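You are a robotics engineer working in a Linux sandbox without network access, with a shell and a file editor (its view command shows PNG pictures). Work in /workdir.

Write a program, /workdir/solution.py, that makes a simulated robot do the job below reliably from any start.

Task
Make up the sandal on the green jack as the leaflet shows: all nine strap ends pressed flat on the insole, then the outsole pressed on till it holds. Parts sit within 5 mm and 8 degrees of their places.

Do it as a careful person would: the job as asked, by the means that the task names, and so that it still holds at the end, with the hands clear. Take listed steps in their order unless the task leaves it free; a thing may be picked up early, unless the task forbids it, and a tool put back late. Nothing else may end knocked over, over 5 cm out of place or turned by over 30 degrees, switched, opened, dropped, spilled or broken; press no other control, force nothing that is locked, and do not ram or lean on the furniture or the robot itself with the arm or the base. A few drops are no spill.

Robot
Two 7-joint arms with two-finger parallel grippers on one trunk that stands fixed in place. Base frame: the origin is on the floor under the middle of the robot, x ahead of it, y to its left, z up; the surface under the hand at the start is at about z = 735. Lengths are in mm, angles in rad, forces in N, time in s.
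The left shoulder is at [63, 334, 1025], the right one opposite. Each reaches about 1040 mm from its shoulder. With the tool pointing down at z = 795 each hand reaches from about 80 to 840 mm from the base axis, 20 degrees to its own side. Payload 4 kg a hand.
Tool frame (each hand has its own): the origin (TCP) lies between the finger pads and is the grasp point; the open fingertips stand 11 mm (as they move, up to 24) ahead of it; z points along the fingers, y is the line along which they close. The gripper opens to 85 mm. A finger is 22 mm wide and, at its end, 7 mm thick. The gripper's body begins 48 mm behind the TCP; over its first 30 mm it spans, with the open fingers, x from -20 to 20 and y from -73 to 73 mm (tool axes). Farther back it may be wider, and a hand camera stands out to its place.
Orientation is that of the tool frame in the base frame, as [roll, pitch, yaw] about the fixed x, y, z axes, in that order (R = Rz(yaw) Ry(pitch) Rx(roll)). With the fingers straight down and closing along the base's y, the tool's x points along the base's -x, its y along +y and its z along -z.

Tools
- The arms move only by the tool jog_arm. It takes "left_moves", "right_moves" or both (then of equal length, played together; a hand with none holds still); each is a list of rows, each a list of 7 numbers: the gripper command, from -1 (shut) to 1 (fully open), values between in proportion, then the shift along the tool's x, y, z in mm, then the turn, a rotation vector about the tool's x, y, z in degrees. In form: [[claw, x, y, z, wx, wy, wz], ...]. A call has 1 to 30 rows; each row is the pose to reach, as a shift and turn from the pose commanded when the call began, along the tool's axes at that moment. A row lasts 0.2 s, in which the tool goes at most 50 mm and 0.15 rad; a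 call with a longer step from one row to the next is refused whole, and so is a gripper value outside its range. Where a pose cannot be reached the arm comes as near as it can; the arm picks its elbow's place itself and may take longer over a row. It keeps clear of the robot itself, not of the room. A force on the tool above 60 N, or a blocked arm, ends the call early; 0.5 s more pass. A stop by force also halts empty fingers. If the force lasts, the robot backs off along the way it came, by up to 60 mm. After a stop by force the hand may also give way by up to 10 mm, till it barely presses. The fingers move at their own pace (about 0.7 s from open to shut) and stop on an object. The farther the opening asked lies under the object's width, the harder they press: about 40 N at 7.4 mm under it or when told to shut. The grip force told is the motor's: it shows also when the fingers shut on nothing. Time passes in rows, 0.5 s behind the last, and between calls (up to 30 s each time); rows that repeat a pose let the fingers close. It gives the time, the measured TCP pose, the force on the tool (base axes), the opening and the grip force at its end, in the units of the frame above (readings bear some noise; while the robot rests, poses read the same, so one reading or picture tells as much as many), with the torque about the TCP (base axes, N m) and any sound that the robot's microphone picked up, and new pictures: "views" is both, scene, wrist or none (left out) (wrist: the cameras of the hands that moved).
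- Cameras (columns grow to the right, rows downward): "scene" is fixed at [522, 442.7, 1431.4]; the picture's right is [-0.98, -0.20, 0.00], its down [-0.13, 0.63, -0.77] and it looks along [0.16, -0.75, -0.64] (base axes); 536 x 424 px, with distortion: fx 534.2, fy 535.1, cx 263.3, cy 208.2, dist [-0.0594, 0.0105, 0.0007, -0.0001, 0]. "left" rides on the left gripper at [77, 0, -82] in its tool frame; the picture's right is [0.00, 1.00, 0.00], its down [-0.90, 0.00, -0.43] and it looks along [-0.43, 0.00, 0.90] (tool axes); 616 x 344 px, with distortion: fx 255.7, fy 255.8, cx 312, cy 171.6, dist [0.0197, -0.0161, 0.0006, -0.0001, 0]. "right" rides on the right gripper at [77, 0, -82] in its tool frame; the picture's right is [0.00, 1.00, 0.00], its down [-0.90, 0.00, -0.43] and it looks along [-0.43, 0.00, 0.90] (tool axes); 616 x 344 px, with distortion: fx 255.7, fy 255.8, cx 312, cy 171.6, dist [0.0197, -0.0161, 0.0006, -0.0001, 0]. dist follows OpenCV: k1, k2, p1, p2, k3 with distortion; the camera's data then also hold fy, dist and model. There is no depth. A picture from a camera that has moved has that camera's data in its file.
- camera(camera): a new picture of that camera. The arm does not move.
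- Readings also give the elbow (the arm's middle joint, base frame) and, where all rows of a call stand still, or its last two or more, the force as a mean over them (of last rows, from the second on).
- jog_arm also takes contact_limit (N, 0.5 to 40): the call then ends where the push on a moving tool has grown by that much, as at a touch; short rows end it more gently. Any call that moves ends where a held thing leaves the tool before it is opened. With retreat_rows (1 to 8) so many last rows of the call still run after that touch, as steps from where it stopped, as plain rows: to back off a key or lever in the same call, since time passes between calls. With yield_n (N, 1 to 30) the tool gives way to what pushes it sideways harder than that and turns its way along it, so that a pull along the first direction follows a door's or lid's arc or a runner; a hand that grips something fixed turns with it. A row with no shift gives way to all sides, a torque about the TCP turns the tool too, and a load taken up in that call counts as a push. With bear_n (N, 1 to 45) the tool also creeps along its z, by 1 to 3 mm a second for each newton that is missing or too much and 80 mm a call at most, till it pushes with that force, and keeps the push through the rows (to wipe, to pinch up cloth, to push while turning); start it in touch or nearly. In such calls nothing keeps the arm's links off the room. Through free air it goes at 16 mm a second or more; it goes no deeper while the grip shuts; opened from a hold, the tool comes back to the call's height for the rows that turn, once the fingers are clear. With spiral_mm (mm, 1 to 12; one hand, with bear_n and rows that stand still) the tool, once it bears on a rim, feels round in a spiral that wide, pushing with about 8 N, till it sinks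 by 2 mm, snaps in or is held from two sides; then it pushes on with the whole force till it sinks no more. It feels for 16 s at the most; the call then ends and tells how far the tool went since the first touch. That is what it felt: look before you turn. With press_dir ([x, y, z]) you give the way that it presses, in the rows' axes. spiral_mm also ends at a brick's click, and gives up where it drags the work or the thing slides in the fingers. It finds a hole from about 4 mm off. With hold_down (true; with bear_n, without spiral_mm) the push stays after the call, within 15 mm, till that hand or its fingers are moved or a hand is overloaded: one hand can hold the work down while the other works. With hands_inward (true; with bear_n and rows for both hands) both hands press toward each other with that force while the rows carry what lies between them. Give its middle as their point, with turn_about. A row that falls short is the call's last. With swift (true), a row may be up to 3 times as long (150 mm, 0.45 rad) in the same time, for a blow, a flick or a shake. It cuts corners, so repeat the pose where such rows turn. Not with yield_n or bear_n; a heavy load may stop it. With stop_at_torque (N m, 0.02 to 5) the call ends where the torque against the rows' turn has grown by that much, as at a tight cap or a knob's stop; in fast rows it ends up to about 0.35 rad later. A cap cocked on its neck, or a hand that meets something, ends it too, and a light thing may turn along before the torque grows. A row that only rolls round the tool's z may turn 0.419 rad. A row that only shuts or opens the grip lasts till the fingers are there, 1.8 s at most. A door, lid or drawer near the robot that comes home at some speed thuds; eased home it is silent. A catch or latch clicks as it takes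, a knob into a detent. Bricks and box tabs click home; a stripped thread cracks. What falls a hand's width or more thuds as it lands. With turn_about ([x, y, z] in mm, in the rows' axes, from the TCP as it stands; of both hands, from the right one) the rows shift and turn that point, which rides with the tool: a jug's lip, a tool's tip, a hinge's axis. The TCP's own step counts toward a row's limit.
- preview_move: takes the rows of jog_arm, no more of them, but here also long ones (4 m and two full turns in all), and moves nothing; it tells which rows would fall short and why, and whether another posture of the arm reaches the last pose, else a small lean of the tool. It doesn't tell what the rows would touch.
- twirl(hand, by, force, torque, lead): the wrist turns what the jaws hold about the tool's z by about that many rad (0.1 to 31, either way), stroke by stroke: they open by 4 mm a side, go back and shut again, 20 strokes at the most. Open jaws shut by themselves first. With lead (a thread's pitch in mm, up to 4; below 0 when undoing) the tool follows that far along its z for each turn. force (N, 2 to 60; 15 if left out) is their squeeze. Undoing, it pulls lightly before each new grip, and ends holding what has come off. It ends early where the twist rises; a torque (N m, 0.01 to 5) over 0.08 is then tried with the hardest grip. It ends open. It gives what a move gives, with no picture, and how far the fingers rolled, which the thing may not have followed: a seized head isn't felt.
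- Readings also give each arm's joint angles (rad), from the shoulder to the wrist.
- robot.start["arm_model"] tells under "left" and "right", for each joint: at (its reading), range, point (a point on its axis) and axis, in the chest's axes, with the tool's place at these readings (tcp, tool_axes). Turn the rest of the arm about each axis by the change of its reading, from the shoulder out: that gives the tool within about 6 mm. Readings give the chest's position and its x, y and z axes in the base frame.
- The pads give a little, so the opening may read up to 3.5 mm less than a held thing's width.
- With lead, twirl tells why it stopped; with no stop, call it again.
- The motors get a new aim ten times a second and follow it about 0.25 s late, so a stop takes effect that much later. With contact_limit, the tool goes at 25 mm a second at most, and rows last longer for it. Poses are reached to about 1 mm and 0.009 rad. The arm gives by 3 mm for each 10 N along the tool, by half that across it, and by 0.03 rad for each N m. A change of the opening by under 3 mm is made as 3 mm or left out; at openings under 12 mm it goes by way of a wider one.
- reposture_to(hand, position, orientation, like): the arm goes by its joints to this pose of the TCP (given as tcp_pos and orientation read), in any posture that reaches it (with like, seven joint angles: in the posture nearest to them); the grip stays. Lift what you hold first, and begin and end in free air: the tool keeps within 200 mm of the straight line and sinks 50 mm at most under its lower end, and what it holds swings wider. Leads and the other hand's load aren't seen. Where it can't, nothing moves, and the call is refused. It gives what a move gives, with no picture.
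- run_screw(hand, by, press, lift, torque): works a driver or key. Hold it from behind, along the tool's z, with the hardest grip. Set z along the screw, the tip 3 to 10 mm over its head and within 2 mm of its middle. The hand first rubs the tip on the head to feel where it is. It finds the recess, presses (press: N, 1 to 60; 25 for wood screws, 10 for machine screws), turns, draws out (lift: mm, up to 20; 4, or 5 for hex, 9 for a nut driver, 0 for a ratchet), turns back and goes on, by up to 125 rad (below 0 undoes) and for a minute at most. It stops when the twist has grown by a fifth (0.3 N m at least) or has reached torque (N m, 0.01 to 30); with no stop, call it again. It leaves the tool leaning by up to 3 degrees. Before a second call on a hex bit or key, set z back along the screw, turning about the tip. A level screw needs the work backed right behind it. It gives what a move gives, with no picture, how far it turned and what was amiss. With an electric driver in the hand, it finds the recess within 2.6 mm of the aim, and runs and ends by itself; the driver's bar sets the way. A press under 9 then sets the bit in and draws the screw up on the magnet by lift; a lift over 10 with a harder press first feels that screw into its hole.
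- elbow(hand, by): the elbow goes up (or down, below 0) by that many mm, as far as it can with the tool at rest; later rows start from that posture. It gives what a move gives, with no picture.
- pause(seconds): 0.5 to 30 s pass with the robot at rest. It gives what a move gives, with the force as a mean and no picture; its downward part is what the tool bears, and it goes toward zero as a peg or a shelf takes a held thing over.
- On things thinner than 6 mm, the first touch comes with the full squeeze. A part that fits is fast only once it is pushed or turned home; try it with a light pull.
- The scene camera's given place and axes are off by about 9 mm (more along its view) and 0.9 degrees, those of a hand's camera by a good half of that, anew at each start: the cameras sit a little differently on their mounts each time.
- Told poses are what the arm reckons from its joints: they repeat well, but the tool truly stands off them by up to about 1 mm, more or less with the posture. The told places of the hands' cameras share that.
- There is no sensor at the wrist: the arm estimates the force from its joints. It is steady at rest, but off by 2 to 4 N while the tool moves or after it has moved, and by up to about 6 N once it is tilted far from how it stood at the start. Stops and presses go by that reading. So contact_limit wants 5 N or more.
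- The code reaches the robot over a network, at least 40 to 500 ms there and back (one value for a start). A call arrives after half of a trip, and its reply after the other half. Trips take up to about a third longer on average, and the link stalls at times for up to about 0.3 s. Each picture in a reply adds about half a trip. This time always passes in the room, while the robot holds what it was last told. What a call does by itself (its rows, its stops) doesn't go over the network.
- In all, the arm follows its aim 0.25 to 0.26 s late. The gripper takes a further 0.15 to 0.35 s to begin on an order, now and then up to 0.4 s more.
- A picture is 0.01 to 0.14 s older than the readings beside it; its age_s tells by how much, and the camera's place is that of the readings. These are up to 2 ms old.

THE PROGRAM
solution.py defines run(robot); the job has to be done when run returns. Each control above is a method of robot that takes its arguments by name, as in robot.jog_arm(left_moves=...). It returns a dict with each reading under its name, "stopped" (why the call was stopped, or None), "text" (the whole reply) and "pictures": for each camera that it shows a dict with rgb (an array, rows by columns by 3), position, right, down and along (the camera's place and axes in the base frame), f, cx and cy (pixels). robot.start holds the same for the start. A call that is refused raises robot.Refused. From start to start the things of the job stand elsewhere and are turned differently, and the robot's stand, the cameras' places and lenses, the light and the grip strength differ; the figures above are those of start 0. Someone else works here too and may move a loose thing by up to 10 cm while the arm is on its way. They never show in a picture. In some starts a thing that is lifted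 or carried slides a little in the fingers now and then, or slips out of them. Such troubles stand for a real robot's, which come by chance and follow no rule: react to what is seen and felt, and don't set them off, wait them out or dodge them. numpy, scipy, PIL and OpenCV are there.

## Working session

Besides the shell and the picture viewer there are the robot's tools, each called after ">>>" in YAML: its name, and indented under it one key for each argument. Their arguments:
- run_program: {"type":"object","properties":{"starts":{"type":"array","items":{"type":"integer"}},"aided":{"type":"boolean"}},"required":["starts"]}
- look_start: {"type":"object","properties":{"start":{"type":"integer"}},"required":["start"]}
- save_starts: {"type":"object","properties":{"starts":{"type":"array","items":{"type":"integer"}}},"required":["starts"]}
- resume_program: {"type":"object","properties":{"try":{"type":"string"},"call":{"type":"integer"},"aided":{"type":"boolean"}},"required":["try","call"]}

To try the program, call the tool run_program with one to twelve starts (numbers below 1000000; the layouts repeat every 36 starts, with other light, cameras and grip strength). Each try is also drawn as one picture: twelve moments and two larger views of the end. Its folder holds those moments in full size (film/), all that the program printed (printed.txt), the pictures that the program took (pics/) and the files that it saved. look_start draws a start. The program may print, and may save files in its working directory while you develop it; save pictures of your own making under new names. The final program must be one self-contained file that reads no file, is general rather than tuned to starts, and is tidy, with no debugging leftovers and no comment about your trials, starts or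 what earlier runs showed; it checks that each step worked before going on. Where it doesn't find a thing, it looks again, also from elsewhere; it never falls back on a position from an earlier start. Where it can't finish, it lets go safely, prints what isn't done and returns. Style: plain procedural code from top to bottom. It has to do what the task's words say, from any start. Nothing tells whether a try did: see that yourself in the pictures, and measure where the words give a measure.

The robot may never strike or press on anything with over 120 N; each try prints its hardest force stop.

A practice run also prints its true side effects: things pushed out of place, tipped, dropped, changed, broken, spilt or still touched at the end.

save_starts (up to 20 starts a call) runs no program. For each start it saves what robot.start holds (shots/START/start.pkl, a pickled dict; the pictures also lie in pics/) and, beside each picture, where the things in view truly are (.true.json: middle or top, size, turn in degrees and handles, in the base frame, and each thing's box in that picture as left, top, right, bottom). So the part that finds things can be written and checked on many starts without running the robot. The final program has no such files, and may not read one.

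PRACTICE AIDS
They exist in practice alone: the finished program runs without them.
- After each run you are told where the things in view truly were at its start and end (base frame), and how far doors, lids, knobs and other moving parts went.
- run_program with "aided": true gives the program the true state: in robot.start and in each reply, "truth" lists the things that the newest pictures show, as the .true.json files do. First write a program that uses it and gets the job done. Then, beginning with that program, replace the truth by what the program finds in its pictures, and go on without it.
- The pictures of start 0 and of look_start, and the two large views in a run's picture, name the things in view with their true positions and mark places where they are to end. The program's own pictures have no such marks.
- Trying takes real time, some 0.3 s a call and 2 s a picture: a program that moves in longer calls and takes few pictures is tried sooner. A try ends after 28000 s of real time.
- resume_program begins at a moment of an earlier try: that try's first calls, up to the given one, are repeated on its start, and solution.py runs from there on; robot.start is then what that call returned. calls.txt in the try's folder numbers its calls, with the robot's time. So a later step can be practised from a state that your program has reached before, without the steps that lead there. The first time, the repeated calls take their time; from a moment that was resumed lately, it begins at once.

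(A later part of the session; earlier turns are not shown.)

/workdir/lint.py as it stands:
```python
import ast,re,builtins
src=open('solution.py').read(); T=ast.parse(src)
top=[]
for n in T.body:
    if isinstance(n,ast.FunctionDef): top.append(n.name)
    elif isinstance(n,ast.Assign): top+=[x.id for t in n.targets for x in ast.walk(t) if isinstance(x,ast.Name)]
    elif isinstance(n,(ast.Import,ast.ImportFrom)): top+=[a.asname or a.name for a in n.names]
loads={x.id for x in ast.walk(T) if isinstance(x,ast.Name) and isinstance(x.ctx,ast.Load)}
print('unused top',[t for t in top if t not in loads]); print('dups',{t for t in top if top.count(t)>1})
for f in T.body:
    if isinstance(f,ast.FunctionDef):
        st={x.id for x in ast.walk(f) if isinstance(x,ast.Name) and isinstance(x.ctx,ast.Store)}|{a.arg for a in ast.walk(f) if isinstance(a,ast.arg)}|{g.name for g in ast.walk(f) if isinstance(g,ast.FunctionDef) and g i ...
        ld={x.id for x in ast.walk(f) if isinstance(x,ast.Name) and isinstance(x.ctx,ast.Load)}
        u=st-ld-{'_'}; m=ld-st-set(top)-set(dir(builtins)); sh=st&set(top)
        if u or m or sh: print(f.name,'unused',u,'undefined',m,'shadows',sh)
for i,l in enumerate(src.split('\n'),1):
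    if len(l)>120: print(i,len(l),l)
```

```bash
cd /workdir && cat p/h_press.py p/i_run.py && cat mk.sh
```

```text
# ---------------------------------------------------------------------------- pressing

TIP_EDGE = (-11, 0, fingertip(0))  # the shut fingertips' edge that is lowest when the hand leans


def presser(points):
    """A hand that reaches the points with its shut fingers leaning toward its shoulder, and
    its pose when the fingertips' edge is at the origin."""
    options = []
    for hand, lean in product(HANDS, (15, 22, 30, 38)):
        x, y, _ = np.mean(points, 0) - shoulder(hand)
        pose = frame(angles=(0, -lean, np.degrees(np.arctan2(y, x)))) @ pointing_down((0, 0, 0), 180)
        pose = pose @ frame(np.negative(TIP_EDGE))
        cost = strain(hand, [frame(point) @ pose for point in points]).max()
        options.append((cost + lean / 8 + np.hypot(x, y) / 200, hand, pose))
    return min(options, key=lambda option: option[0])[1:]


def fold(hand, stance, strap, height):
    """Sweeps a strap's end inward with the fingertips and presses it down to a height over its fold."""
    upper, (hinge, out, across) = world["poses"]["upper"], strap_axes(strap)
    out, across = upper[:3, :3] @ out, upper[:3, :3] @ across
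    height -= np.interp(hinge[0], (20, 60), (0, 2))  # the last gives a little toward the toe
    hinge = carry(upper, hinge) - 3 * across * (across @ stance[:3, 0])
    tips = carry(stance, hand_hull(0))
    start = (tips[tips[:, 2] < 15] @ -out).max() + 14

    def at(outward, up):
        return frame(hinge + outward * out + (0, 0, up)) @ stance

    return (move(hand, at(start, 24), step=25) and move(hand, at(start, 6), step=8, hold=1)
            and move(hand, at(-8.5, 6), step=5) and move(hand, at(-8.5, height), step=2, hold=3)
            and move(hand, at(-8.5, 24), step=10))


def lies_flat(strap, views):
    """Whether a strap's end covers the insole's yellow rim, and shows its edges there."""
    upper = world["poses"]["upper"]
    spots = carry(upper, strap_axes(strap)[0] + np.outer((0.65, 0.75), strap_end(strap, True)))
    yellow = np.hstack([colours_at(view, "yellow", spots) for view in views])
    flat, standing = [sum(edge_hits(view, carry(upper, end_edges(strap, way))).sum() for view in views)
                      for way in (True, False)]
    return len(yellow) > 0 and yellow.mean() < 0.4 and flat > 0.7 * standing


def fold_ends():
    """Folds eight ends and then the ninth. Those that spring back are pressed again, deeper."""
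    hand, stance = presser([carry(world["poses"]["upper"], strap_axes(strap)[0]) + (20, 0, 24) for strap in STRAPS])
    see_with(hand)
    heights, folded = {strap: [0.5, -1.5, -4, -7] for strap in STRAPS}, []
    while True:
        views = close_views(hand, raised(world["poses"]["upper"], FOLD_Z), 190)
        world["shapes"]["upper"] = upper_shape(folded)
        follow_upper(views)
        folded = [strap for strap in STRAPS if lies_flat(strap, views)]
        if folded == STRAPS:
            world["shapes"]["upper"] = upper_shape(folded)
            return hand
        travel(hand, frame(carry(world["poses"]["upper"], (0, 0, FOLD_Z + 35))) @ stance, gap=0)
        for strap in [strap for strap in STRAPS[:8] if strap not in folded] or STRAPS[8:]:
            if not (heights[strap] and fold(hand, stance, strap, heights[strap].pop(0))):
                raise RuntimeError(f"strap end {STRAPS.index(strap) + 1} does not stay flat")
            folded.append(strap)


def press_outsole():
    """Bears on the outsole's cross. The arm gives way outward, so the push aims a little inward."""
    cross = carry(world["poses"]["outsole"], (-12, 0, 7))
    hand, stance = presser([cross + (0, 0, 30)])
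    park(other(hand))
    touch = frame(cross) @ stance
    travel(hand, raised(touch, 20), gap=0)
    settle(hand, raised(touch, 10))
    move(hand, raised(touch, -8), step=2, contact_limit=5)
    push = unit(0.3 * unit((shoulder(hand) - cross) * (1, 1, 0)) - (0, 0, 1))
    move(hand, hold=29, bear_n=45, press_dir=(push @ tool(hand)[:3, :3]).tolist())
    move(hand, frame(-55 * push) @ tool(hand), step=10)


def upper_rose(before, after):
    """Whether the upper has moved up between two views from one place."""
    pose = world["poses"]["upper"]
    edges = edges_seen(world["shapes"]["upper"], pose, eye_of(before)[:3, 3], things_but("upper"))[:, :3]
    points = np.vstack([carry(raised(pose, z), edges[edges[:, 2] < VAMP_TOP]) for z in range(-3, 4)])
    old, new = [view["tone"] - cv2.GaussianBlur(view["tone"], (0, 0), 3) for view in (before, after)]
    old = sample(old, project(before, points)[0])
    stayed, rose = [abs(sample(new, project(after, points + (0, 0, rise))[0]) - old).sum() for rise in (0, 5)]
    return stayed > 0.55 * rose


def outsole_holds(hand):
    """Lifts the outsole a little, while the other hand's camera sees whether the upper comes along."""
    for _ in range(3):
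        locate("outsole", hand)
        plan = plan_for("outsole", world["poses"]["outsole"], hand)
        hand = plan["hand"] or other(hand)
        if plan["hand"] and grip("outsole", plan):
            break
    else:
        raise RuntimeError("the outsole could not be gripped to try whether it holds")
    rest, watcher = tool(hand), other(hand)
    before = look(watcher, world["poses"]["upper"][:3, 3], 300, (55 if watcher == "right" else -55, 0, 0))
    move(hand, raised(rest, 7), step=2, hold=3)
    holds = upper_rose(before, snap(watcher))
    move(hand, raised(rest, -1), step=2, hold=1, contact_limit=8)
    let_go(hand, plan["release"])
    park(watcher)
    return holds


def take_outsole_off(hand):
    for _ in range(6):
        views = locate("outsole", hand)
        if apart(world["poses"]["outsole"], seat_of("outsole"))[0] > 90:
            return
        plan = stopover("outsole", views[0]["hand"])
        bring("outsole", plan, views)
        hand = plan["hand"]
    raise RuntimeError("the outsole does not hold and could not be taken off again")


def bond():
    """Lays the outsole on and presses it. Tells whether it holds; if not, it is taken off again."""
    hand = hand_for("outsole")
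    follow_upper(locate("insole", hand))
    hand = place("outsole", hand)
    distance, angle = apart(flattened(world["poses"]["outsole"]), flattened(seat_of("last")))
    if distance < 4.2 and angle < 6:  # as it takes, the outsole draws the insole along
        press_outsole()
        if outsole_holds(hand):
            return True
    take_outsole_off(hand)
    return False


# ----------------------------------------------------------------------------- the job

def begin(robot):
    start = robot.start
    world.update(robot=robot, reading=start, arm=start["arm_model"], chest=np.array(start["chest position"]),
                 grip=dict.fromkeys(HANDS, 1.0), held={}, poses={}, mount_error={}, gains={},
                 grasps={name: list(grasps(name)) for name in ORDER}, failed={name: [] for name in ORDER})
    world["mount"] = {hand: inv(tool(hand)) @ camera_pose(start["pictures"][hand]) for hand in HANDS}
    world["shapes"] = dict(jack=jack_shape(), upper=upper_shape(), last=last_shape(), insole=insole_shape(),
                           outsole=outsole_shape())


def clear_off():
    for hand in list(world["held"]):
        put_back(hand)
    for hand in HANDS:
        park(hand)


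def run(robot):
    begin(robot)
    to_do = ["upper on the jack", "last on the pin", "insole on the last", "strap ends flat", "outsole pressed on"]
    try:
        find_jack()
        for name in SOLES:
            free_sole(name)
        for name in ("upper", "last", "insole"):
            place(name, hand_for(name))
            to_do.pop(0)
        for _ in range(6):
            hand = fold_ends()
            to_do = to_do[-1:]
            place("insole", hand)
            if bond():
                print("The sandal is made up.")
                break
        else:
            raise RuntimeError("the outsole does not hold")
    except (RuntimeError, robot.Refused) as trouble:
        print(f"Stopped: {trouble}. Not done: {', '.join(to_do)}.")
    try:
        clear_off()
    except (RuntimeError, robot.Refused) as trouble:
        print(f"The hands could not be taken away: {trouble}.")
#!/bin/bash
cd /workdir; cat p/*.py "$@" > solution.py; python -m py_compile solution.py && wc -l solution.py
```

```bash
cd /workdir && cat p/a_head.py p/d_move.py p/g_place.py
```

```text
"""Lasts a sandal on the jack: upper, last, insole, nine strap ends, outsole.

Parts are found by matching edge models in the hand cameras' pictures. Poses are 4 x 4
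matrices in mm, angles are in degrees. A part's own frame lies at its middle, with x
toward the toe and z toward the sole.
"""
from itertools import product

import cv2
import numpy as np
from numpy.linalg import inv, norm
from scipy.interpolate import CubicSpline, PchipInterpolator
from scipy.ndimage import distance_transform_edt
from scipy.spatial.transform import Rotation

TABLE = 735.0
HANDS = ("left", "right")
world = {}  # the robot, its last reading, and what has been seen so far


# ---------------------------------------------------------------------------- geometry

def frame(position=(0, 0, 0), angles=(0, 0, 0)):
    pose = np.eye(4)
    pose[:3, :3] = Rotation.from_euler("xyz", angles, degrees=True).as_matrix()
    pose[:3, 3] = position
    return pose


def twist(shift, turn):
    pose = frame(shift)
    pose[:3, :3] = Rotation.from_rotvec(turn, degrees=True).as_matrix()
    return pose


def turn_of(pose):
    return Rotation.from_matrix(pose[..., :3, :3]).as_rotvec(degrees=True)


def pointing_down(position, yaw):
    return frame(position, (0, 180, yaw))


def raised(pose, height):
    return frame((0, 0, height)) @ pose


def apart(a, b):
    """Distance and angle between two poses."""
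    return norm(a[:3, 3] - b[:3, 3]), norm(turn_of(inv(a) @ b))


def carry(pose, points):
    """Moves points; a direction in columns 3 to 5 is turned with them."""
    points = np.asarray(points, float)
    moved = points[..., :3] @ pose[:3, :3].T + pose[:3, 3]
    if points.shape[-1] == 3:
        return moved
    return np.concatenate([moved, points[..., 3:] @ pose[:3, :3].T], -1)


def unit(v):
    return v / (norm(v, axis=-1, keepdims=True) + 1e-9)


# ------------------------------------------------------------------------------ moving

WRIST, ARM_REACH = 309.0, 715.0  # from the wrist to the TCP, and from the shoulder to the wrist
CLEAR = TABLE + 150  # all that moves above this height passes over the work
PARKED = {"left": pointing_down((340, 510, 1030), 180), "right": pointing_down((340, -510, 1030), 180)}


def tool(hand):
    return frame(world["reading"][hand + "_tcp_pos"], np.degrees(world["reading"][hand + "_orientation"]))


def gap_of(hand):
    return world["reading"][hand + "_finger_gap"]


def joints(hand):
    return np.array(world["reading"][hand + "_joint angles"])


def shoulder(hand):
    return np.add(world["arm"][hand]["point"][1], world["chest"])


def arm_chain(hand, angles):
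    """For each set of joint angles the tool's pose, and a point and the direction of each axis."""
    model = world["arm"][hand]
    turn, shift, points, axes = np.tile(np.eye(3), (len(angles), 1, 1)), world["chest"], [], []
    for point, axis, change in zip(model["point"], unit(np.array(model["axis"])), (angles - model["at"]).T):
        points.append(turn @ point + shift)
        axes.append(turn @ axis)
        turn = turn @ Rotation.from_rotvec(np.outer(change, axis)).as_matrix()
        shift = points[-1] - turn @ point
    poses = np.tile(np.eye(4), (len(angles), 1, 1))
    poses[:, :3, 3] = turn @ model["tcp"] + shift
    poses[:, :3, :3] = turn @ Rotation.from_matrix(np.transpose(model["tool_axes"])).as_matrix()
    return poses, np.stack(points, 1), np.stack(axes, 1)


def wrist_offset(hand, poses):
    return poses[..., :3, 3] - WRIST * poses[..., :3, 2] - shoulder(hand)


def solve_arm(hand, poses):
    """Joint angles for each pose, with the elbow up, and by how much they miss it."""
    poses, model = np.reshape(poses, (-1, 4, 4)), world["arm"][hand]
    low, high = np.array(model["range"])[:6].T
    wrist = wrist_offset(hand, poses)
    angles = np.tile([0, 0.6, 0, 1.4, 0, 1.0, 0], (len(poses), 1))
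    angles[:, 0] = np.arctan2(wrist[:, 1], wrist[:, 0]) * model["axis"][0][2]
    reached, _, axes = arm_chain(hand, angles)
    roll = Rotation.from_matrix((inv(reached) @ poses)[:, :3, :3]).as_quat()
    angles[:, 6] = 2 * np.arctan2(roll[:, 2], roll[:, 3]) * np.sign((axes[:, 6] * reached[:, :3, 2]).sum(1))
    for damping, easing in [(400, 0.15)] * 35 + [(25, 0)] * 15:
        reached, points, axes = arm_chain(hand, angles)
        miss = np.c_[poses[:, :3, 3] - reached[:, :3, 3], 300 * np.radians(turn_of(poses @ inv(reached)))]
        columns = np.concatenate([np.cross(axes, reached[:, None, :3, 3] - points), 300 * axes], 2)
        jacobian = columns.transpose(0, 2, 1)
        ease = -easing * (angles * [0, 0, 1, 0, 0.3, 0, 0])[..., None]
        rest = miss[..., None] - jacobian @ ease
        step = ease + columns @ np.linalg.solve(jacobian @ columns + damping * np.eye(6), rest)
        angles += step[..., 0] * np.minimum(1, 0.3 / (abs(step).max(1) + 1e-9))
        angles[:, :6] = np.clip(angles[:, :6], low + [0.1, 0.1, 0.1, 0.2, 0.1, 0.1], high - 0.1)
    angles[:, 6] = (angles[:, 6] + np.pi) % (2 * np.pi) - np.pi
    return angles, norm(miss, axis=1)


def strain(hand, poses):
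    """How awkward each pose is for the arm: 0 at ease, infinite out of reach."""
    poses = np.array(poses)
    stretch = norm(wrist_offset(hand, poses), axis=-1)
    near, cost = stretch < ARM_REACH + 12, np.full(stretch.shape, np.inf)
    if near.any():
        angles, miss = solve_arm(hand, poses[near])
        across = -np.sign(shoulder(hand)[1]) * poses[near][:, 1, 3]
        over = np.c_[(stretch[near] - ARM_REACH + 15) / 15, (abs(angles[:, 5:]) - (1.75, 2.4)) / 0.15,
                     (across - 240) / 50]
        cost[near] = np.where(miss < 1, np.square(np.maximum(over, 0)).sum(1), np.inf)
    return cost


def hand_hull(gap):
    wrist = [circle(0, 0, z, 39, 30)[:, :3] for z in range(-98, -300, -8)]
    return np.vstack([box_hull(box, 6) for box in finger_boxes(gap)] + [box_hull(box, 9) for box in HAND_BOXES] + wrist)


def burden(hand):
    """Points of the hand, of what it holds and of the room that this may sag into, in the tool frame."""
    hull = hand_hull(gap_of(hand))
    if hand not in world["held"]:
        return hull
    name, hold = world["held"][hand]
    return np.vstack([hull, carry(hold, world["shapes"][name]["hull"] - (0, 0, 30))])


def aloft(hand, pose, hull):
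    """The pose raised till the hull is clear of the work, and drawn in till the arm reaches it."""
    pose = raised(pose, max(0, CLEAR - carry(pose, hull)[:, 2].min()))
    wrist = wrist_offset(hand, pose)
    excess = norm(wrist[:2]) - np.sqrt(max(ARM_REACH ** 2 - wrist[2] ** 2, 0))
    return frame((*(-unit(wrist[:2]) * max(0, excess)), 0)) @ pose


def between(a, b, step):
    turn = turn_of(inv(a) @ b)
    n = int(max(norm(b[:3, 3] - a[:3, 3]) / step, norm(turn) / 7.5)) + 1
    return [frame((b[:3, 3] - a[:3, 3]) * k / n) @ a @ twist((0, 0, 0), turn * k / n) for k in range(1, n + 1)]


def move(hand, *way, step=40, gap=None, hold=0, **options):
    """Goes straight through the poses, at most step mm a row, and stays for hold rows.
    Tells whether it got through without a stop."""
    if gap is not None:
        world["grip"][hand] = float(np.clip(gap / 42.5 - 1, -1, 1))
    origin = tool(hand)
    way = [origin, *(way or [origin])]
    path = [pose for a, b in zip(way, way[1:]) for pose in between(a, b, step)] + [way[-1]] * hold
    for first in range(0, len(path), 30):
        steps = inv(origin) @ np.array(path[first:first + 30])
        rows = np.c_[np.full(len(steps), world["grip"][hand]), steps[:, :3, 3], turn_of(steps)]
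        world["reading"] = world["robot"].jog_arm(**{hand + "_moves": rows.tolist()}, **options)
        if world["reading"]["stopped"]:
            return False
        origin = origin @ steps[-1]
    return True


def settle(hand, goal, **options):
    """Takes out what is left between the tool and the goal. Tells whether it is there."""
    for _ in range(3):
        distance, angle = apart(tool(hand), goal)
        if distance < 0.6 and angle < 0.4 or distance > 40 or not move(hand, goal, step=10, hold=1, **options):
            break
    distance, angle = apart(tool(hand), goal)
    return distance < 2.5 and angle < 2


def travel(hand, goal, gap=None):
    """Goes up, across above the work and down to the goal, turning as the joints would.
    Tells whether it got through without a stop."""
    hull, here = burden(hand), tool(hand)
    first, last = aloft(hand, here, hull), aloft(hand, goal, hull)
    change = solve_arm(hand, goal)[0][0] - joints(hand)
    shares = np.linspace(0, 1, 2 + int(max(abs(change).max() / 0.3, apart(first, last)[0] / 110)))[1:-1, None]
    way = arm_chain(hand, joints(hand) + shares * change)[0] if len(shares) else np.zeros((0, 4, 4))
    way[:, :3, 3] = first[:3, 3] + shares * (last[:3, 3] - first[:3, 3])
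    if apart(here, first)[0] > 2 and not move(hand, first):
        return False
    down = [goal] if apart(last, goal)[0] > 0.1 else []
    return move(hand, *[aloft(hand, pose, hull) for pose in way], last, *down, gap=gap, hold=3)


def park(hand):
    if apart(tool(hand), PARKED[hand])[0] > 30 and not travel(hand, PARKED[hand]):
        raise RuntimeError(f"the {hand} arm was stopped on its way aside")


def unwind(hand):
    """Where the upper arm has tipped over backward, the shoulder winds toward its end. This undoes that."""
    if joints(hand)[1] < -0.15:
        park(hand)
        position, orientation = [world["reading"][hand + key] for key in ("_tcp_pos", "_orientation")]
        like = solve_arm(hand, tool(hand))[0][0].tolist()
        world["reading"] = world["robot"].reposture_to(hand=hand, position=position, orientation=orientation, like=like)


def other(hand):
    return HANDS[hand == "left"]


def leaning(hand, pose, point, angle):
    """The pose leant about a point toward the hand's shoulder."""
    axis = unit(np.cross((0, 0, 1), shoulder(hand) - point))
    return twist(point, axis * angle) @ frame(-np.array(point)) @ pose


def snap(hand):
    return make_view(hand, world["robot"].camera(camera=hand)["pictures"][hand], gap_of(hand))


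def look(hand, target, distance, angles=(0, 0, 0)):
    """A view of the target with the open hand: from above, or swung round it by the angles."""
    aim = frame(target, angles) @ frame((0, 0, distance), (0, -8, 180)) @ frame(angles=(180, 0, 90))
    hull = hand_hull(85)
    poses = [leaning(hand, aim @ inv(world["mount"][hand]), target, angle) for angle in range(0, 46, 5)]
    poses = [aloft(hand, pose, hull) for pose in poses]
    unwind(hand)
    if not travel(hand, poses[(strain(hand, poses) + np.arange(len(poses))).argmin()], gap=85):
        raise RuntimeError(f"the {hand} arm was stopped on its way to look")
    return snap(hand)


# ---------------------------------------------------------------------------- placing

# How far a part may be off its seat over the pin: lengthwise, sideways, in height, and in angle.
FITS = {"upper": (2.7, 2.5, 2.5, 4.0), "last": (2.3, 2.3, 2.0, 3.5),
        "insole": (1.6, 1.1, 2.5, 3.0), "outsole": (2.5, 0.6, 3.5, 4.0)}
# How freely one picture may correct the way a part sits in the hand.
IN_HAND = {"upper": FREE, "last": (8, 1, 1, 0.3, 2, 1), "insole": (8, 1, 1, 1, 2, 2), "outsole": (8, 2, 0.5, 0.1, 2, 3)}
DETOUR = 7  # how awkward it counts to set a part down on the way


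def seated(name, allowance):
    error = inv(seat_of(name)) @ world["poses"][name]
    off = np.r_[abs(carry(error, PIN) - PIN), norm(turn_of(error))]
    return all(off < np.multiply(FITS[name], allowance))


def follow_upper(views):
    """Measures the upper anew: it has a little play on the last."""
    level = raised(flattened(world["poses"]["upper"]), seat_of("upper")[2, 3])
    world["poses"]["upper"] = refine(world["shapes"]["upper"], level, views, (3, 3, 1, 0.5, 0.5, 2), COARSE[2:],
                                     things_but("upper"))[1]


def let_go(hand, opening):
    world["held"].pop(hand, None)
    move(hand, gap=opening, hold=4)
    move(hand, drawn_off(tool(hand), 45), step=12)


def holding(hand):
    return gap_of(hand) > 0.5 * JAWS[world["held"][hand][0]][0] and world["reading"][hand + "_grasp_force"] > 2


def grip(name, grasp):
    """Shuts the hand on a part, if it is still seen in its place. Tells whether it is held."""
    hand, shape, pose = grasp["hand"], world["shapes"][name], world["poses"][name]
    park(other(hand))
    if not travel(hand, drawn_off(pose @ grasp["taken"], 45), gap=grasp["opening"]):
        return False
    score, pose = refine(shape, pose, [snap(hand)], (1, 1, 0.5, 0.1, 0.1, 0.3), COARSE, things_but(name))
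    if score < 0.7 * SURE[name]:
        return False
    goal = grounded(name, pose) @ grasp["taken"]
    settle(hand, drawn_off(goal, 30))
    for _ in range(2):
        if move(hand, goal, step=5, hold=1, contact_limit=7):
            break
    if apart(tool(hand), goal)[0] < 4:
        if not move(hand, gap=JAWS[name][3], hold=5):
            move(hand, hold=3)
        world["held"][hand] = name, inv(grasp["held"]) @ grasp["taken"] @ inv(tool(hand)) @ pose
        if holding(hand) and gap_of(hand) < grasp["release"] - 5:
            return True
    let_go(hand, grasp["opening"])
    return False


def slips(shape, pose, view, others):
    """The poses that suit the view best, of those into which a held part may have slid or swung."""
    pads, across, up = carry(view["tool"], (0, 0, 15)), view["tool"][:3, 1], pose[:3, 2]
    sinks = (0, 5, 10) if np.ptp(shape["hull"][:, 2]) > 30 else [0]
    edges = edges_seen(shape, pose, eye_of(view)[:3, 3], others)
    edges, field, found = edges[::1 + len(edges) // 150], edge_field(view["tone"], 2.5), []
    for along, sink, swing, yaw in product(range(-15, 16, 3), sinks, range(-28, 29, 4), range(-21, 22, 3)):
        shift = along * np.cross(across, up) - sink * up
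        guess = twist(pads + shift, swing * across + yaw * up) @ frame(-pads) @ pose
        _, pixels, normals = edge_pixels(view, carry(guess, edges))
        if len(pixels):
            score = (sample(field, pixels) * doubled(normals)).sum() / (len(pixels) + 30)
            found.append((score * (1 - norm((along, sink, swing, yaw)) / 150), guess))
    return [guess for _, guess in sorted(found, key=lambda match: -match[0])[:12]]


def look_at_held(hand):
    """Measures how the part sits between the fingers. Tells whether it was seen there."""
    name, hold = world["held"][hand]
    if not holding(hand):
        return False
    squeezed = name == "outsole" and gap_of(hand) < 56
    shape = outsole_shape(gap_of(hand) / 60) if squeezed else world["shapes"][name]
    shape = dict(shape, spots=np.zeros((0, 3)))  # at a slant, glare hides the colour
    view, others = snap(hand), things_but(name)

    def match(guess):
        return refine(shape, guess, [view], IN_HAND[name], (8, 8, 6, 4, 3, 2, 2, 1.5), others)

    score, pose = best_of([match(tool(hand) @ hold @ frame((x, 0, 0))) for x in ((0, -7, 7) if name in SOLES else [0])])
    guesses = slips(shape, tool(hand) @ hold, view, others) if score < 1.2 * SURE[name] else []
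    score, pose = best_of([(score, pose), *[slip for slip in map(match, guesses) if slip[0] > score + 0.15]])
    if score > 0.6 * SURE[name]:
        world["held"][hand] = name, inv(tool(hand)) @ pose
    return score > 0.6 * SURE[name]


def hover(hand, pose):
    """Carries the held part to above the work, over a pose of the tool. Tells whether it is seen in the hand there."""
    return travel(hand, aloft(hand, pose, burden(hand))) and look_at_held(hand)


def lift(hand, grasp):
    """Lifts the held part off its place. Tells whether it has settled between the pads."""
    name = world["held"][hand][0]
    sound = move(hand, raised(tool(hand), 30), step=8) and gap_of(hand) < grasp["widest"]
    if not sound and apart(grasp["taken"], grasp["held"])[1] > 10:
        world["failed"][name].append(grasp["taken"])
    return sound and (hover(hand, tool(hand)) or holding(hand))


def lay(hand, seat):
    """Sets the held part down on a seat. Tells whether it got there."""
    name = world["held"][hand][0]

    def over(height):
        return raised(seat, height) @ inv(world["held"][hand][1])

    for _ in range(3):
        goal = over(35)
        if not hover(hand, goal):
            return False
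        if max(apart(goal, over(35))) < 6:
            break
    for attempt in range(3):
        if tool(hand)[2, 3] > over(65)[2, 3]:
            move(hand, over(65), step=25)
        move(hand, over(35), step=10, hold=1, contact_limit=8)
        if not look_at_held(hand):
            return False
        settle(hand, over(32), contact_limit=8)
        move(hand, over(8), step=5, contact_limit=6 + 2 * attempt)
        if name == "outsole" and look_at_held(hand):  # the foam may shift as it springs back
            settle(hand, over(8), contact_limit=8)
        if apart(tool(hand), over(8))[0] < 3:
            move(hand, over(-4), step=2, contact_limit=5)
        elif name == "last" and attempt:
            move(hand, hold=10, bear_n=10, spiral_mm=4, press_dir=(-tool(hand)[2, :3]).tolist())
        if tool(hand)[2, 3] < over(4.5)[2, 3]:
            world["poses"][name] = seat
            return True
        move(hand, raised(tool(hand), 30), step=10)
    return False


def put_back(hand):
    """Sets what the hand still holds down where it was taken from. What it has lost is looked for under it."""
    name, hold = world["held"][hand]
    move(hand, hold=4)
    back = world["poses"][name] @ inv(hold)
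    if not holding(hand):
        world["poses"][name] = frame((*(tool(hand) - back)[:2, 3], 0)) @ world["poses"][name]
    elif travel(hand, raised(back, 30)):
        move(hand, raised(back, -10), step=3, contact_limit=6)
    let_go(hand, max(JAWS[name][1], gap_of(hand) + 10))


def slide(hand, seat):
    """Slides the held part onto its seat without lifting it."""
    name = world["held"][hand][0]
    look_at_held(hand)
    pose = tool(hand) @ world["held"][hand][1]
    goal = pose @ flattened(inv(pose) @ seat) @ inv(world["held"][hand][1])
    move(hand, goal, step=1.5, hold=2, contact_limit=12)
    settle(hand, goal, contact_limit=8)
    world["poses"][name] = tool(hand) @ world["held"][hand][1]


def stopover(name, favoured):
    """The plan that sets a part on the bare table, to take it anew there: upright, or else as it lies.
    A last that is upside down cannot be turned all the way: it is set on its toe, to tip over from there."""
    pose, spot = world["poses"][name], bare_place(world["survey"], things_but(name))
    for turn in (frame(angles=(0, 60 * (pose[2, 2] < -0.5), 0)), frame(-pose[:3, 3]) @ pose):
        lie = raised(turn, 4 - carry(turn, world["shapes"][name]["hull"])[:, 2].min())
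        plan = easiest([plan_for(name, spot @ frame(angles=(0, 0, yaw)) @ lie, favoured) for yaw in range(0, 360, 60)])
        if plan["hand"]:
            break
    return dict(plan, cost=plan["cost"] + DETOUR)


def bring(name, plan, views):
    """Carries a plan out, if its hand is the one that has just seen the part."""
    hand = plan["hand"]
    if hand is None:
        raise RuntimeError(f"the {name} lies where no hand can take it")
    if hand != views[0]["hand"]:
        return
    error = inv(plan["seat"]) @ world["poses"][name]
    if not grip(name, plan):
        world["failed"][name].append(plan["taken"])
    elif name == "insole" and norm(error[:3, 3]) < 15 and abs(error[2, 3]) < 3 and norm(turn_of(error)[:2]) < 3.5:
        slide(hand, plan["seat"])
        let_go(hand, plan["release"])
    elif lift(hand, plan) and lay(hand, plan["seat"]):
        let_go(hand, plan["release"])
    else:
        put_back(hand)


def place(name, hand):
    """Brings a part to its seat, and again till it is seen to sit there. Returns the hand that did it."""
    for attempt in range(12):
        views = locate(name, hand)
        hand = views[0]["hand"]
        if name == "insole" and seated(name, 5):
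            follow_upper(views)
        if seated(name, 1 + min(attempt, 8) / 10):
            if name == "last":
                world["poses"]["upper"] = measure("upper", world["poses"]["upper"], views)[1]
            return hand
        plan = plan_for(name, seat_of(name), hand)
        if plan["cost"] > DETOUR:
            plan = easiest([plan, stopover(name, hand)])
        bring(name, plan, views)
        hand = plan["hand"]
    raise RuntimeError(f"the {name} does not sit on its seat")


def free_sole(name):
    """Lays a sole within easy reach first, where the work on the jack would bar the way to it."""
    hand, views = None, None
    for _ in range(5):
        now = world["poses"]
        world["poses"] = dict(now, upper=seat_of("upper"), last=seat_of("last"))
        later = plan_for(name, raised(now["jack"] @ SEATS[name], 20 * (name == "outsole")))
        world["poses"] = now
        plan = later if later["cost"] < DETOUR else easiest([later, stopover(name, hand)])
        if plan is later:
            return
        if views:
            bring(name, plan, views)
        hand = plan["hand"]
        views = locate(name, hand)
```

```bash
cd /workdir && ./mk.sh && python lint.py; cp solution.py final_046.py; grep -n "open(\|truth\|pickle\|imwrite\|np.save" solution.py; python -c "
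used=list(range(38))+[101,104,106,108,109,110,111,112]+list(range(1013,1023))+list(range(2031,2052))
print(sorted({s%36 for s in range(2031,2052)}))
print([(s,s%36) for s in range(3024,3060)])"
```

```text
1499 solution.py
unused top ['run']
dups set()
run unused set() undefined {'trouble'} shadows set()
[15, 16, 17, 18, 19, 20, 21, 22, 23, 24, 25, 26, 27, 28, 29, 30, 31, 32, 33, 34, 35]
[(3024, 0), (3025, 1), (3026, 2), (3027, 3), (3028, 4), (3029, 5), (3030, 6), (3031, 7), (3032, 8), (3033, 9), (3034, 10), (3035, 11), (3036, 12), (3037, 13), (3038, 14), (3039, 15), (3040, 16), (3041, 17), (3042, 18), (3043, 19), (3044, 20), (3045, 21), (3046, 22), (3047, 23), (3048, 24), (3049, 25), (3050, 26), (3051, 27), (3052, 28), (3053, 29), (3054, 30), (3055, 31), (3056, 32), (3057, 33), (3058, 34), (3059, 35)]
```

>>> run_program:
  starts: [3024,3025,3026,3027,3028,3029,3030,3031,3032,3033,3034,3035]

```text
start 3024: the program ran to its end; ended at 474 s after 229 calls; force stops 0; side effects: none; picture: runs/046_start3024/film.png
truly, at the start (base frame, mm): moulded upper middle [567.0, -36.0, 769.0], turned -157.0 degrees; drilled last middle [536.0, -341.0, 786.0], turned -38.0 degrees; cemented insole middle [759.0, -328.0, 749.0], turned -123.0 degrees; filled outsole middle [824.0, -131.0, 742.0], turned 102.0 degrees; peg block middle [517.0, -327.0, 753.0], turned -38.0 degrees; left footbed middle [593.0, -507.0, 750.0], turned -6.0 degrees; rib rest middle [593.0, -507.0, 741.0], turned -6.0 degrees; fifth strap end middle [503.0, -45.0, 810.0], turned to 125.0 degrees (shut 0.0, open 125.0); sixth strap end middle [517.0, -24.0, 810.0], turned to 125.0 degrees (shut 0.0, open 125.0); fourth strap end middle [500.0, -75.0, 810.0], turned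 to 125.0 degrees (shut 0.0, open 125.0); seventh strap end middle [538.0, -10.0, 810.0], turned to 125.0 degrees (shut 0.0, open 125.0); third strap end middle [527.0, -90.0, 810.0], turned to 125.0 degrees (shut 0.0, open 125.0); left tread sole middle [583.0, -607.0, 742.0], turned -6.0 degrees; second strap end middle [551.0, -84.0, 810.0], turned to 125.0 degrees (shut 0.0, open 125.0); left toe strap middle [722.0, -516.0, 759.0], turned -6.0 degrees; eighth strap end middle [580.0, 2.0, 811.0], turned to 125.0 degrees (shut 0.0, open 125.0)
truly, at the end (base frame, mm): moulded upper middle [555.0, -29.0, 790.0], turned 119.0 degrees; drilled last middle [536.0, -341.0, 786.0], turned -38.0 degrees; cemented insole middle [759.0, -328.0, 749.0], turned -123.0 degrees; filled outsole middle [824.0, -131.0, 742.0], turned 102.0 degrees; peg block middle [517.0, -327.0, 753.0], turned -38.0 degrees; left footbed middle [593.0, -507.0, 750.0], turned -6.0 degrees; rib rest middle [593.0, -507.0, 741.0], turned -6.0 degrees; left tread sole middle [583.0, -607.0, 742.0], turned -6.0 degrees
truly, parts that move: fifth strap end turns from 0 (shut) to 125 (open) degrees: 125 at the start, 123.4 to 125 on the way, 123.4 at the end; sixth strap end turns from 0 (shut) to 125 (open) degrees: 125 at the start, 125 to 125 on the way, 125 at the end; fourth strap end turns from 0 (shut) to 125 (open) degrees: 125 at the start, 118.8 to 125 on the way, 118.8 at the end; seventh strap end turns from 0 (shut) to 125 (open) degrees: 125 at the start, 125 to 125 on the way, 125 at the end; third strap end turns from 0 (shut) to 125 (open) degrees: 125 at the start, 125 to 125.1 on the way, 125.1 at the end; second strap end turns from 0 (shut) to 125 (open) degrees: 125 at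 the start, 124.8 to 125 on the way, 124.8 at the end; eighth strap end turns from 0 (shut) to 125 (open) degrees: 125 at the start, 124.5 to 126.4 on the way, 126.4 at the end; first strap end turns from 0 (shut) to 125 (open) degrees: 125 at the start, 125 to 125 on the way, 125 at the end
Stopped: the upper was not found. Not done: upper on the jack, last on the pin, insole on the last, strap ends flat, outsole pressed on.

start 3025: the program ran to its end; ended at 669 s after 330 calls; force stops 0; side effects: none; picture: runs/046_start3025/film.png
truly, at the start (base frame, mm): moulded upper middle [734.0, -162.0, 771.0], turned -117.0 degrees; drilled last middle [507.0, -213.0, 786.0], turned 27.0 degrees; cemented insole middle [793.0, -228.0, 749.0], turned -89.0 degrees; filled outsole middle [782.0, -6.0, 742.0], turned -88.0 degrees; left footbed middle [604.0, -424.0, 750.0], turned 2.0 degrees; rib rest middle [604.0, -424.0, 741.0], turned 2.0 degrees; peg block middle [487.0, -224.0, 753.0], turned 27.0 degrees; toe rest middle [603.0, 27.0, 753.0], turned 2.0 degrees; left tread sole middle [608.0, -524.0, 742.0], turned 2.0 degrees; sixth strap end middle [696.0, -211.0, 793.0], turned to 125.0 degrees (shut 0.0, open 125.0); fifth strap end middle [701.0, -230.0, 778.0], turned to 125.0 degrees (shut 0.0, open 125.0); seventh strap end middle [702.0, -191.0, 807.0], turned to 125.0 degrees (shut 0.0, open 125.0); left toe strap middle [733.0, -413.0, 759.0], turned 2.0 degrees; fourth strap end middle [719.0, -248.0, 762.0], turned to 125.0 degrees (shut 0.0, open 125.0); polishing cloth middle [564.0, 314.0, 755.0], its own corners [[537.0, 432.0, 738.0], [561.0, 332.0, 736.0], [659.0, 211.0, 736.0], [516.0, 352.0, 748.0]], 20%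 lying open; third strap end middle [748.0, -239.0, 763.0], turned to 124.2 degrees (shut 0.0, open 125.0)
truly, at the end (base frame, mm): moulded upper middle [628.0, -124.0, 819.0], turned 3.0 degrees; drilled last middle [627.0, -122.0, 816.0], turned 3.0 degrees; filled outsole middle [626.0, -122.0, 860.0], turned 3.0 degrees; left tread sole middle [608.0, -524.0, 742.0], turned 2.0 degrees; left footbed middle [604.0, -424.0, 750.0], turned 2.0 degrees; rib rest middle [604.0, -424.0, 741.0], turned 2.0 degrees; polishing cloth middle [564.0, 314.0, 755.0], its own corners [[537.0, 432.0, 738.0], [561.0, 332.0, 736.0], [659.0, 211.0, 736.0], [516.0, 352.0, 748.0]], 20% lying open; small punch middle [365.0, 838.0, 765.0], turned -88.0 degrees; small punch middle [409.0, 840.0, 765.0], turned -88.0 degrees; peg block middle [486.0, -225.0, 753.0], turned 27.0 degrees; medium punch middle [453.0, 841.0, 765.0], turned -88.0 degrees; wax stick middle [690.0, 521.0, 764.0], turned -88.0 degrees; cream jar middle [687.0, 591.0, 755.0], turned 92.0 degrees
truly, parts that move: sixth strap end turns from 0 (shut) to 125 (open) degrees: 125 at the start, -0.5 to 125 on the way, 0.2 at the end; fifth strap end turns from 0 (shut) to 125 (open) degrees: 125 at the start, -0.6 to 125 on the way, 0.2 at the end; seventh strap end turns from 0 (shut) to 125 (open) degrees: 125 at the start, -0 to 125 on the way, 0.2 at the end; fourth strap end turns from 0 (shut) to 125 (open) degrees: 125 at the start, -0.7 to 125 on the way, 0.2 at the end; third strap end turns from 0 (shut) to 125 (open) degrees: 124.2 at the start, -0.3 to 124.3 on the way, 0.2 at the end; second strap end turns from 0 (shut) to 125 (open) degrees: 125 at the start, -0.5 to 125 on the way, 0.2 at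 the end; first strap end turns from 0 (shut) to 125 (open) degrees: 125 at the start, -0.8 to 125 on the way, 0.2 at the end; eighth strap end turns from 0 (shut) to 125 (open) degrees: 125 at the start, -0.5 to 125 on the way, 0.2 at the end
The sandal is made up.

start 3026: the program ran to its end; ended at 772 s after 390 calls; force stops 0; side effects: none; picture: runs/046_start3026/film.png
truly, at the start (base frame, mm): moulded upper middle [534.0, 167.0, 769.0], turned -92.0 degrees; drilled last middle [574.0, -201.0, 786.0], turned -15.0 degrees; cemented insole middle [775.0, -104.0, 749.0], turned -98.0 degrees; filled outsole middle [708.0, 145.0, 742.0], turned -101.0 degrees; eighth strap end middle [504.0, 194.0, 811.0], turned to 125.0 degrees (shut 0.0, open 125.0); seventh strap end middle [499.0, 151.0, 810.0], turned to 125.0 degrees (shut 0.0, open 125.0); ninth strap end middle [569.0, 192.0, 811.0], turned to 125.0 degrees (shut 0.0, open 125.0); sixth strap end middle [503.0, 126.0, 810.0], turned to 125.0 degrees (shut 0.0, open 125.0); first strap end middle [572.0, 155.0, 810.0], turned to 125.0 degrees (shut 0.0, open 125.0); second strap end middle [572.0, 132.0, 810.0], turned to 125.0 degrees (shut 0.0, open 125.0); fifth strap end middle [516.0, 104.0, 810.0], turned to 125.0 degrees (shut 0.0, open 125.0); third strap end middle [567.0, 108.0, 810.0], turned to 125.0 degrees (shut 0.0, open 125.0); fourth strap end middle [542.0, 89.0, 810.0], turned to 125.0 degrees (shut 0.0, open 125.0); toe rest middle [553.0, 103.0, 753.0], turned 25.0 degrees; polishing cloth middle [486.0, 398.0, 755.0], its own corners [[438.0, 508.0, 738.0], [480.0, 414.0, 736.0], [598.0, 314.0, 736.0], [432.0, 426.0, 748.0]], 20% lying open;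 peg block middle [551.0, -196.0, 753.0], turned -15.0 degrees
truly, at the end (base frame, mm): moulded upper middle [629.0, -23.0, 819.0], turned 13.0 degrees; drilled last middle [627.0, -20.0, 816.0], turned 13.0 degrees; cemented insole middle [627.0, -21.0, 850.0], turned 13.0 degrees; filled outsole middle [627.0, -21.0, 860.0], turned 12.0 degrees; polishing cloth middle [486.0, 398.0, 755.0], its own corners [[438.0, 508.0, 738.0], [480.0, 414.0, 736.0], [598.0, 314.0, 736.0], [432.0, 426.0, 748.0]], 20% lying open; wax stick middle [572.0, 624.0, 764.0], turned -77.0 degrees; cream jar middle [557.0, 692.0, 755.0], turned 103.0 degrees; shoe brush middle [534.0, 789.0, 752.0], turned -77.0 degrees
truly, parts that move: eighth strap end turns from 0 (shut) to 125 (open) degrees: 125 at the start, -0.3 to 129.3 on the way, 0.2 at the end; seventh strap end turns from 0 (shut) to 125 (open) degrees: 125 at the start, -0.7 to 125 on the way, 0.2 at the end; ninth strap end turns from 0 (shut) to 125 (open) degrees: 125 at the start, -0.1 to 140.4 on the way, 0.2 at the end; sixth strap end turns from 0 (shut) to 125 (open) degrees: 125 at the start, -0.7 to 125 on the way, 0.2 at the end; first strap end turns from 0 (shut) to 125 (open) degrees: 125 at the start, -0.8 to 125 on the way, 0.2 at the end; second strap end turns from 0 (shut) to 125 (open) degrees: 125 at the start, -0.5 to 129 on the way, 0.2 at the end; fifth strap end turns from 0 (shut) to 125 (open) degrees: 125 at the start, -0.7 to 125 on the way, 0.2 at the end; third strap end turns from 0 (shut) to 125 (open) degrees: 125 at the start, -0.8 to 145.8 on the way, 0.2 at the end
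The sandal is made up.

start 3027: the program ran to its end; ended at 584 s after 324 calls; force stops 0; side effects: none; picture: runs/046_start3027/film.png
truly, at the start (base frame, mm): moulded upper middle [444.0, -80.0, 769.0], turned -15.0 degrees; drilled last middle [531.0, -241.0, 786.0], turned 23.0 degrees; cemented insole middle [741.0, -267.0, 749.0], turned -51.0 degrees; filled outsole middle [785.0, -11.0, 742.0], turned 94.0 degrees; peg block middle [510.0, -251.0, 753.0], turned 23.0 degrees; sixth strap end middle [476.0, -121.0, 810.0], turned to 125.0 degrees (shut 0.0, open 125.0); seventh strap end middle [451.0, -119.0, 810.0], turned to 125.0 degrees (shut 0.0, open 125.0); second strap end middle [486.0, -52.0, 810.0], turned to 125.0 degrees (shut 0.0, open 125.0); third strap end middle [509.0, -63.0, 810.0], turned to 125.0 degrees (shut 0.0, open 125.0); fifth strap end middle [500.0, -113.0, 810.0], turned to 125.0 degrees (shut 0.0, open 125.0); first strap end middle [464.0, -46.0, 810.0], turned to 125.0 degrees (shut 0.0, open 125.0); fourth strap end middle [521.0, -91.0, 810.0], turned to 125.0 degrees (shut 0.0, open 125.0); ninth strap end middle [428.0, -41.0, 811.0], turned to 125.0 degrees (shut 0.0, open 125.0); eighth strap end middle [411.0, -103.0, 811.0], turned to 125.0 degrees (shut 0.0, open 125.0); left footbed middle [616.0, -412.0, 750.0], turned 6.0 degrees; rib rest middle [616.0, -412.0, 741.0], turned 6.0 degrees
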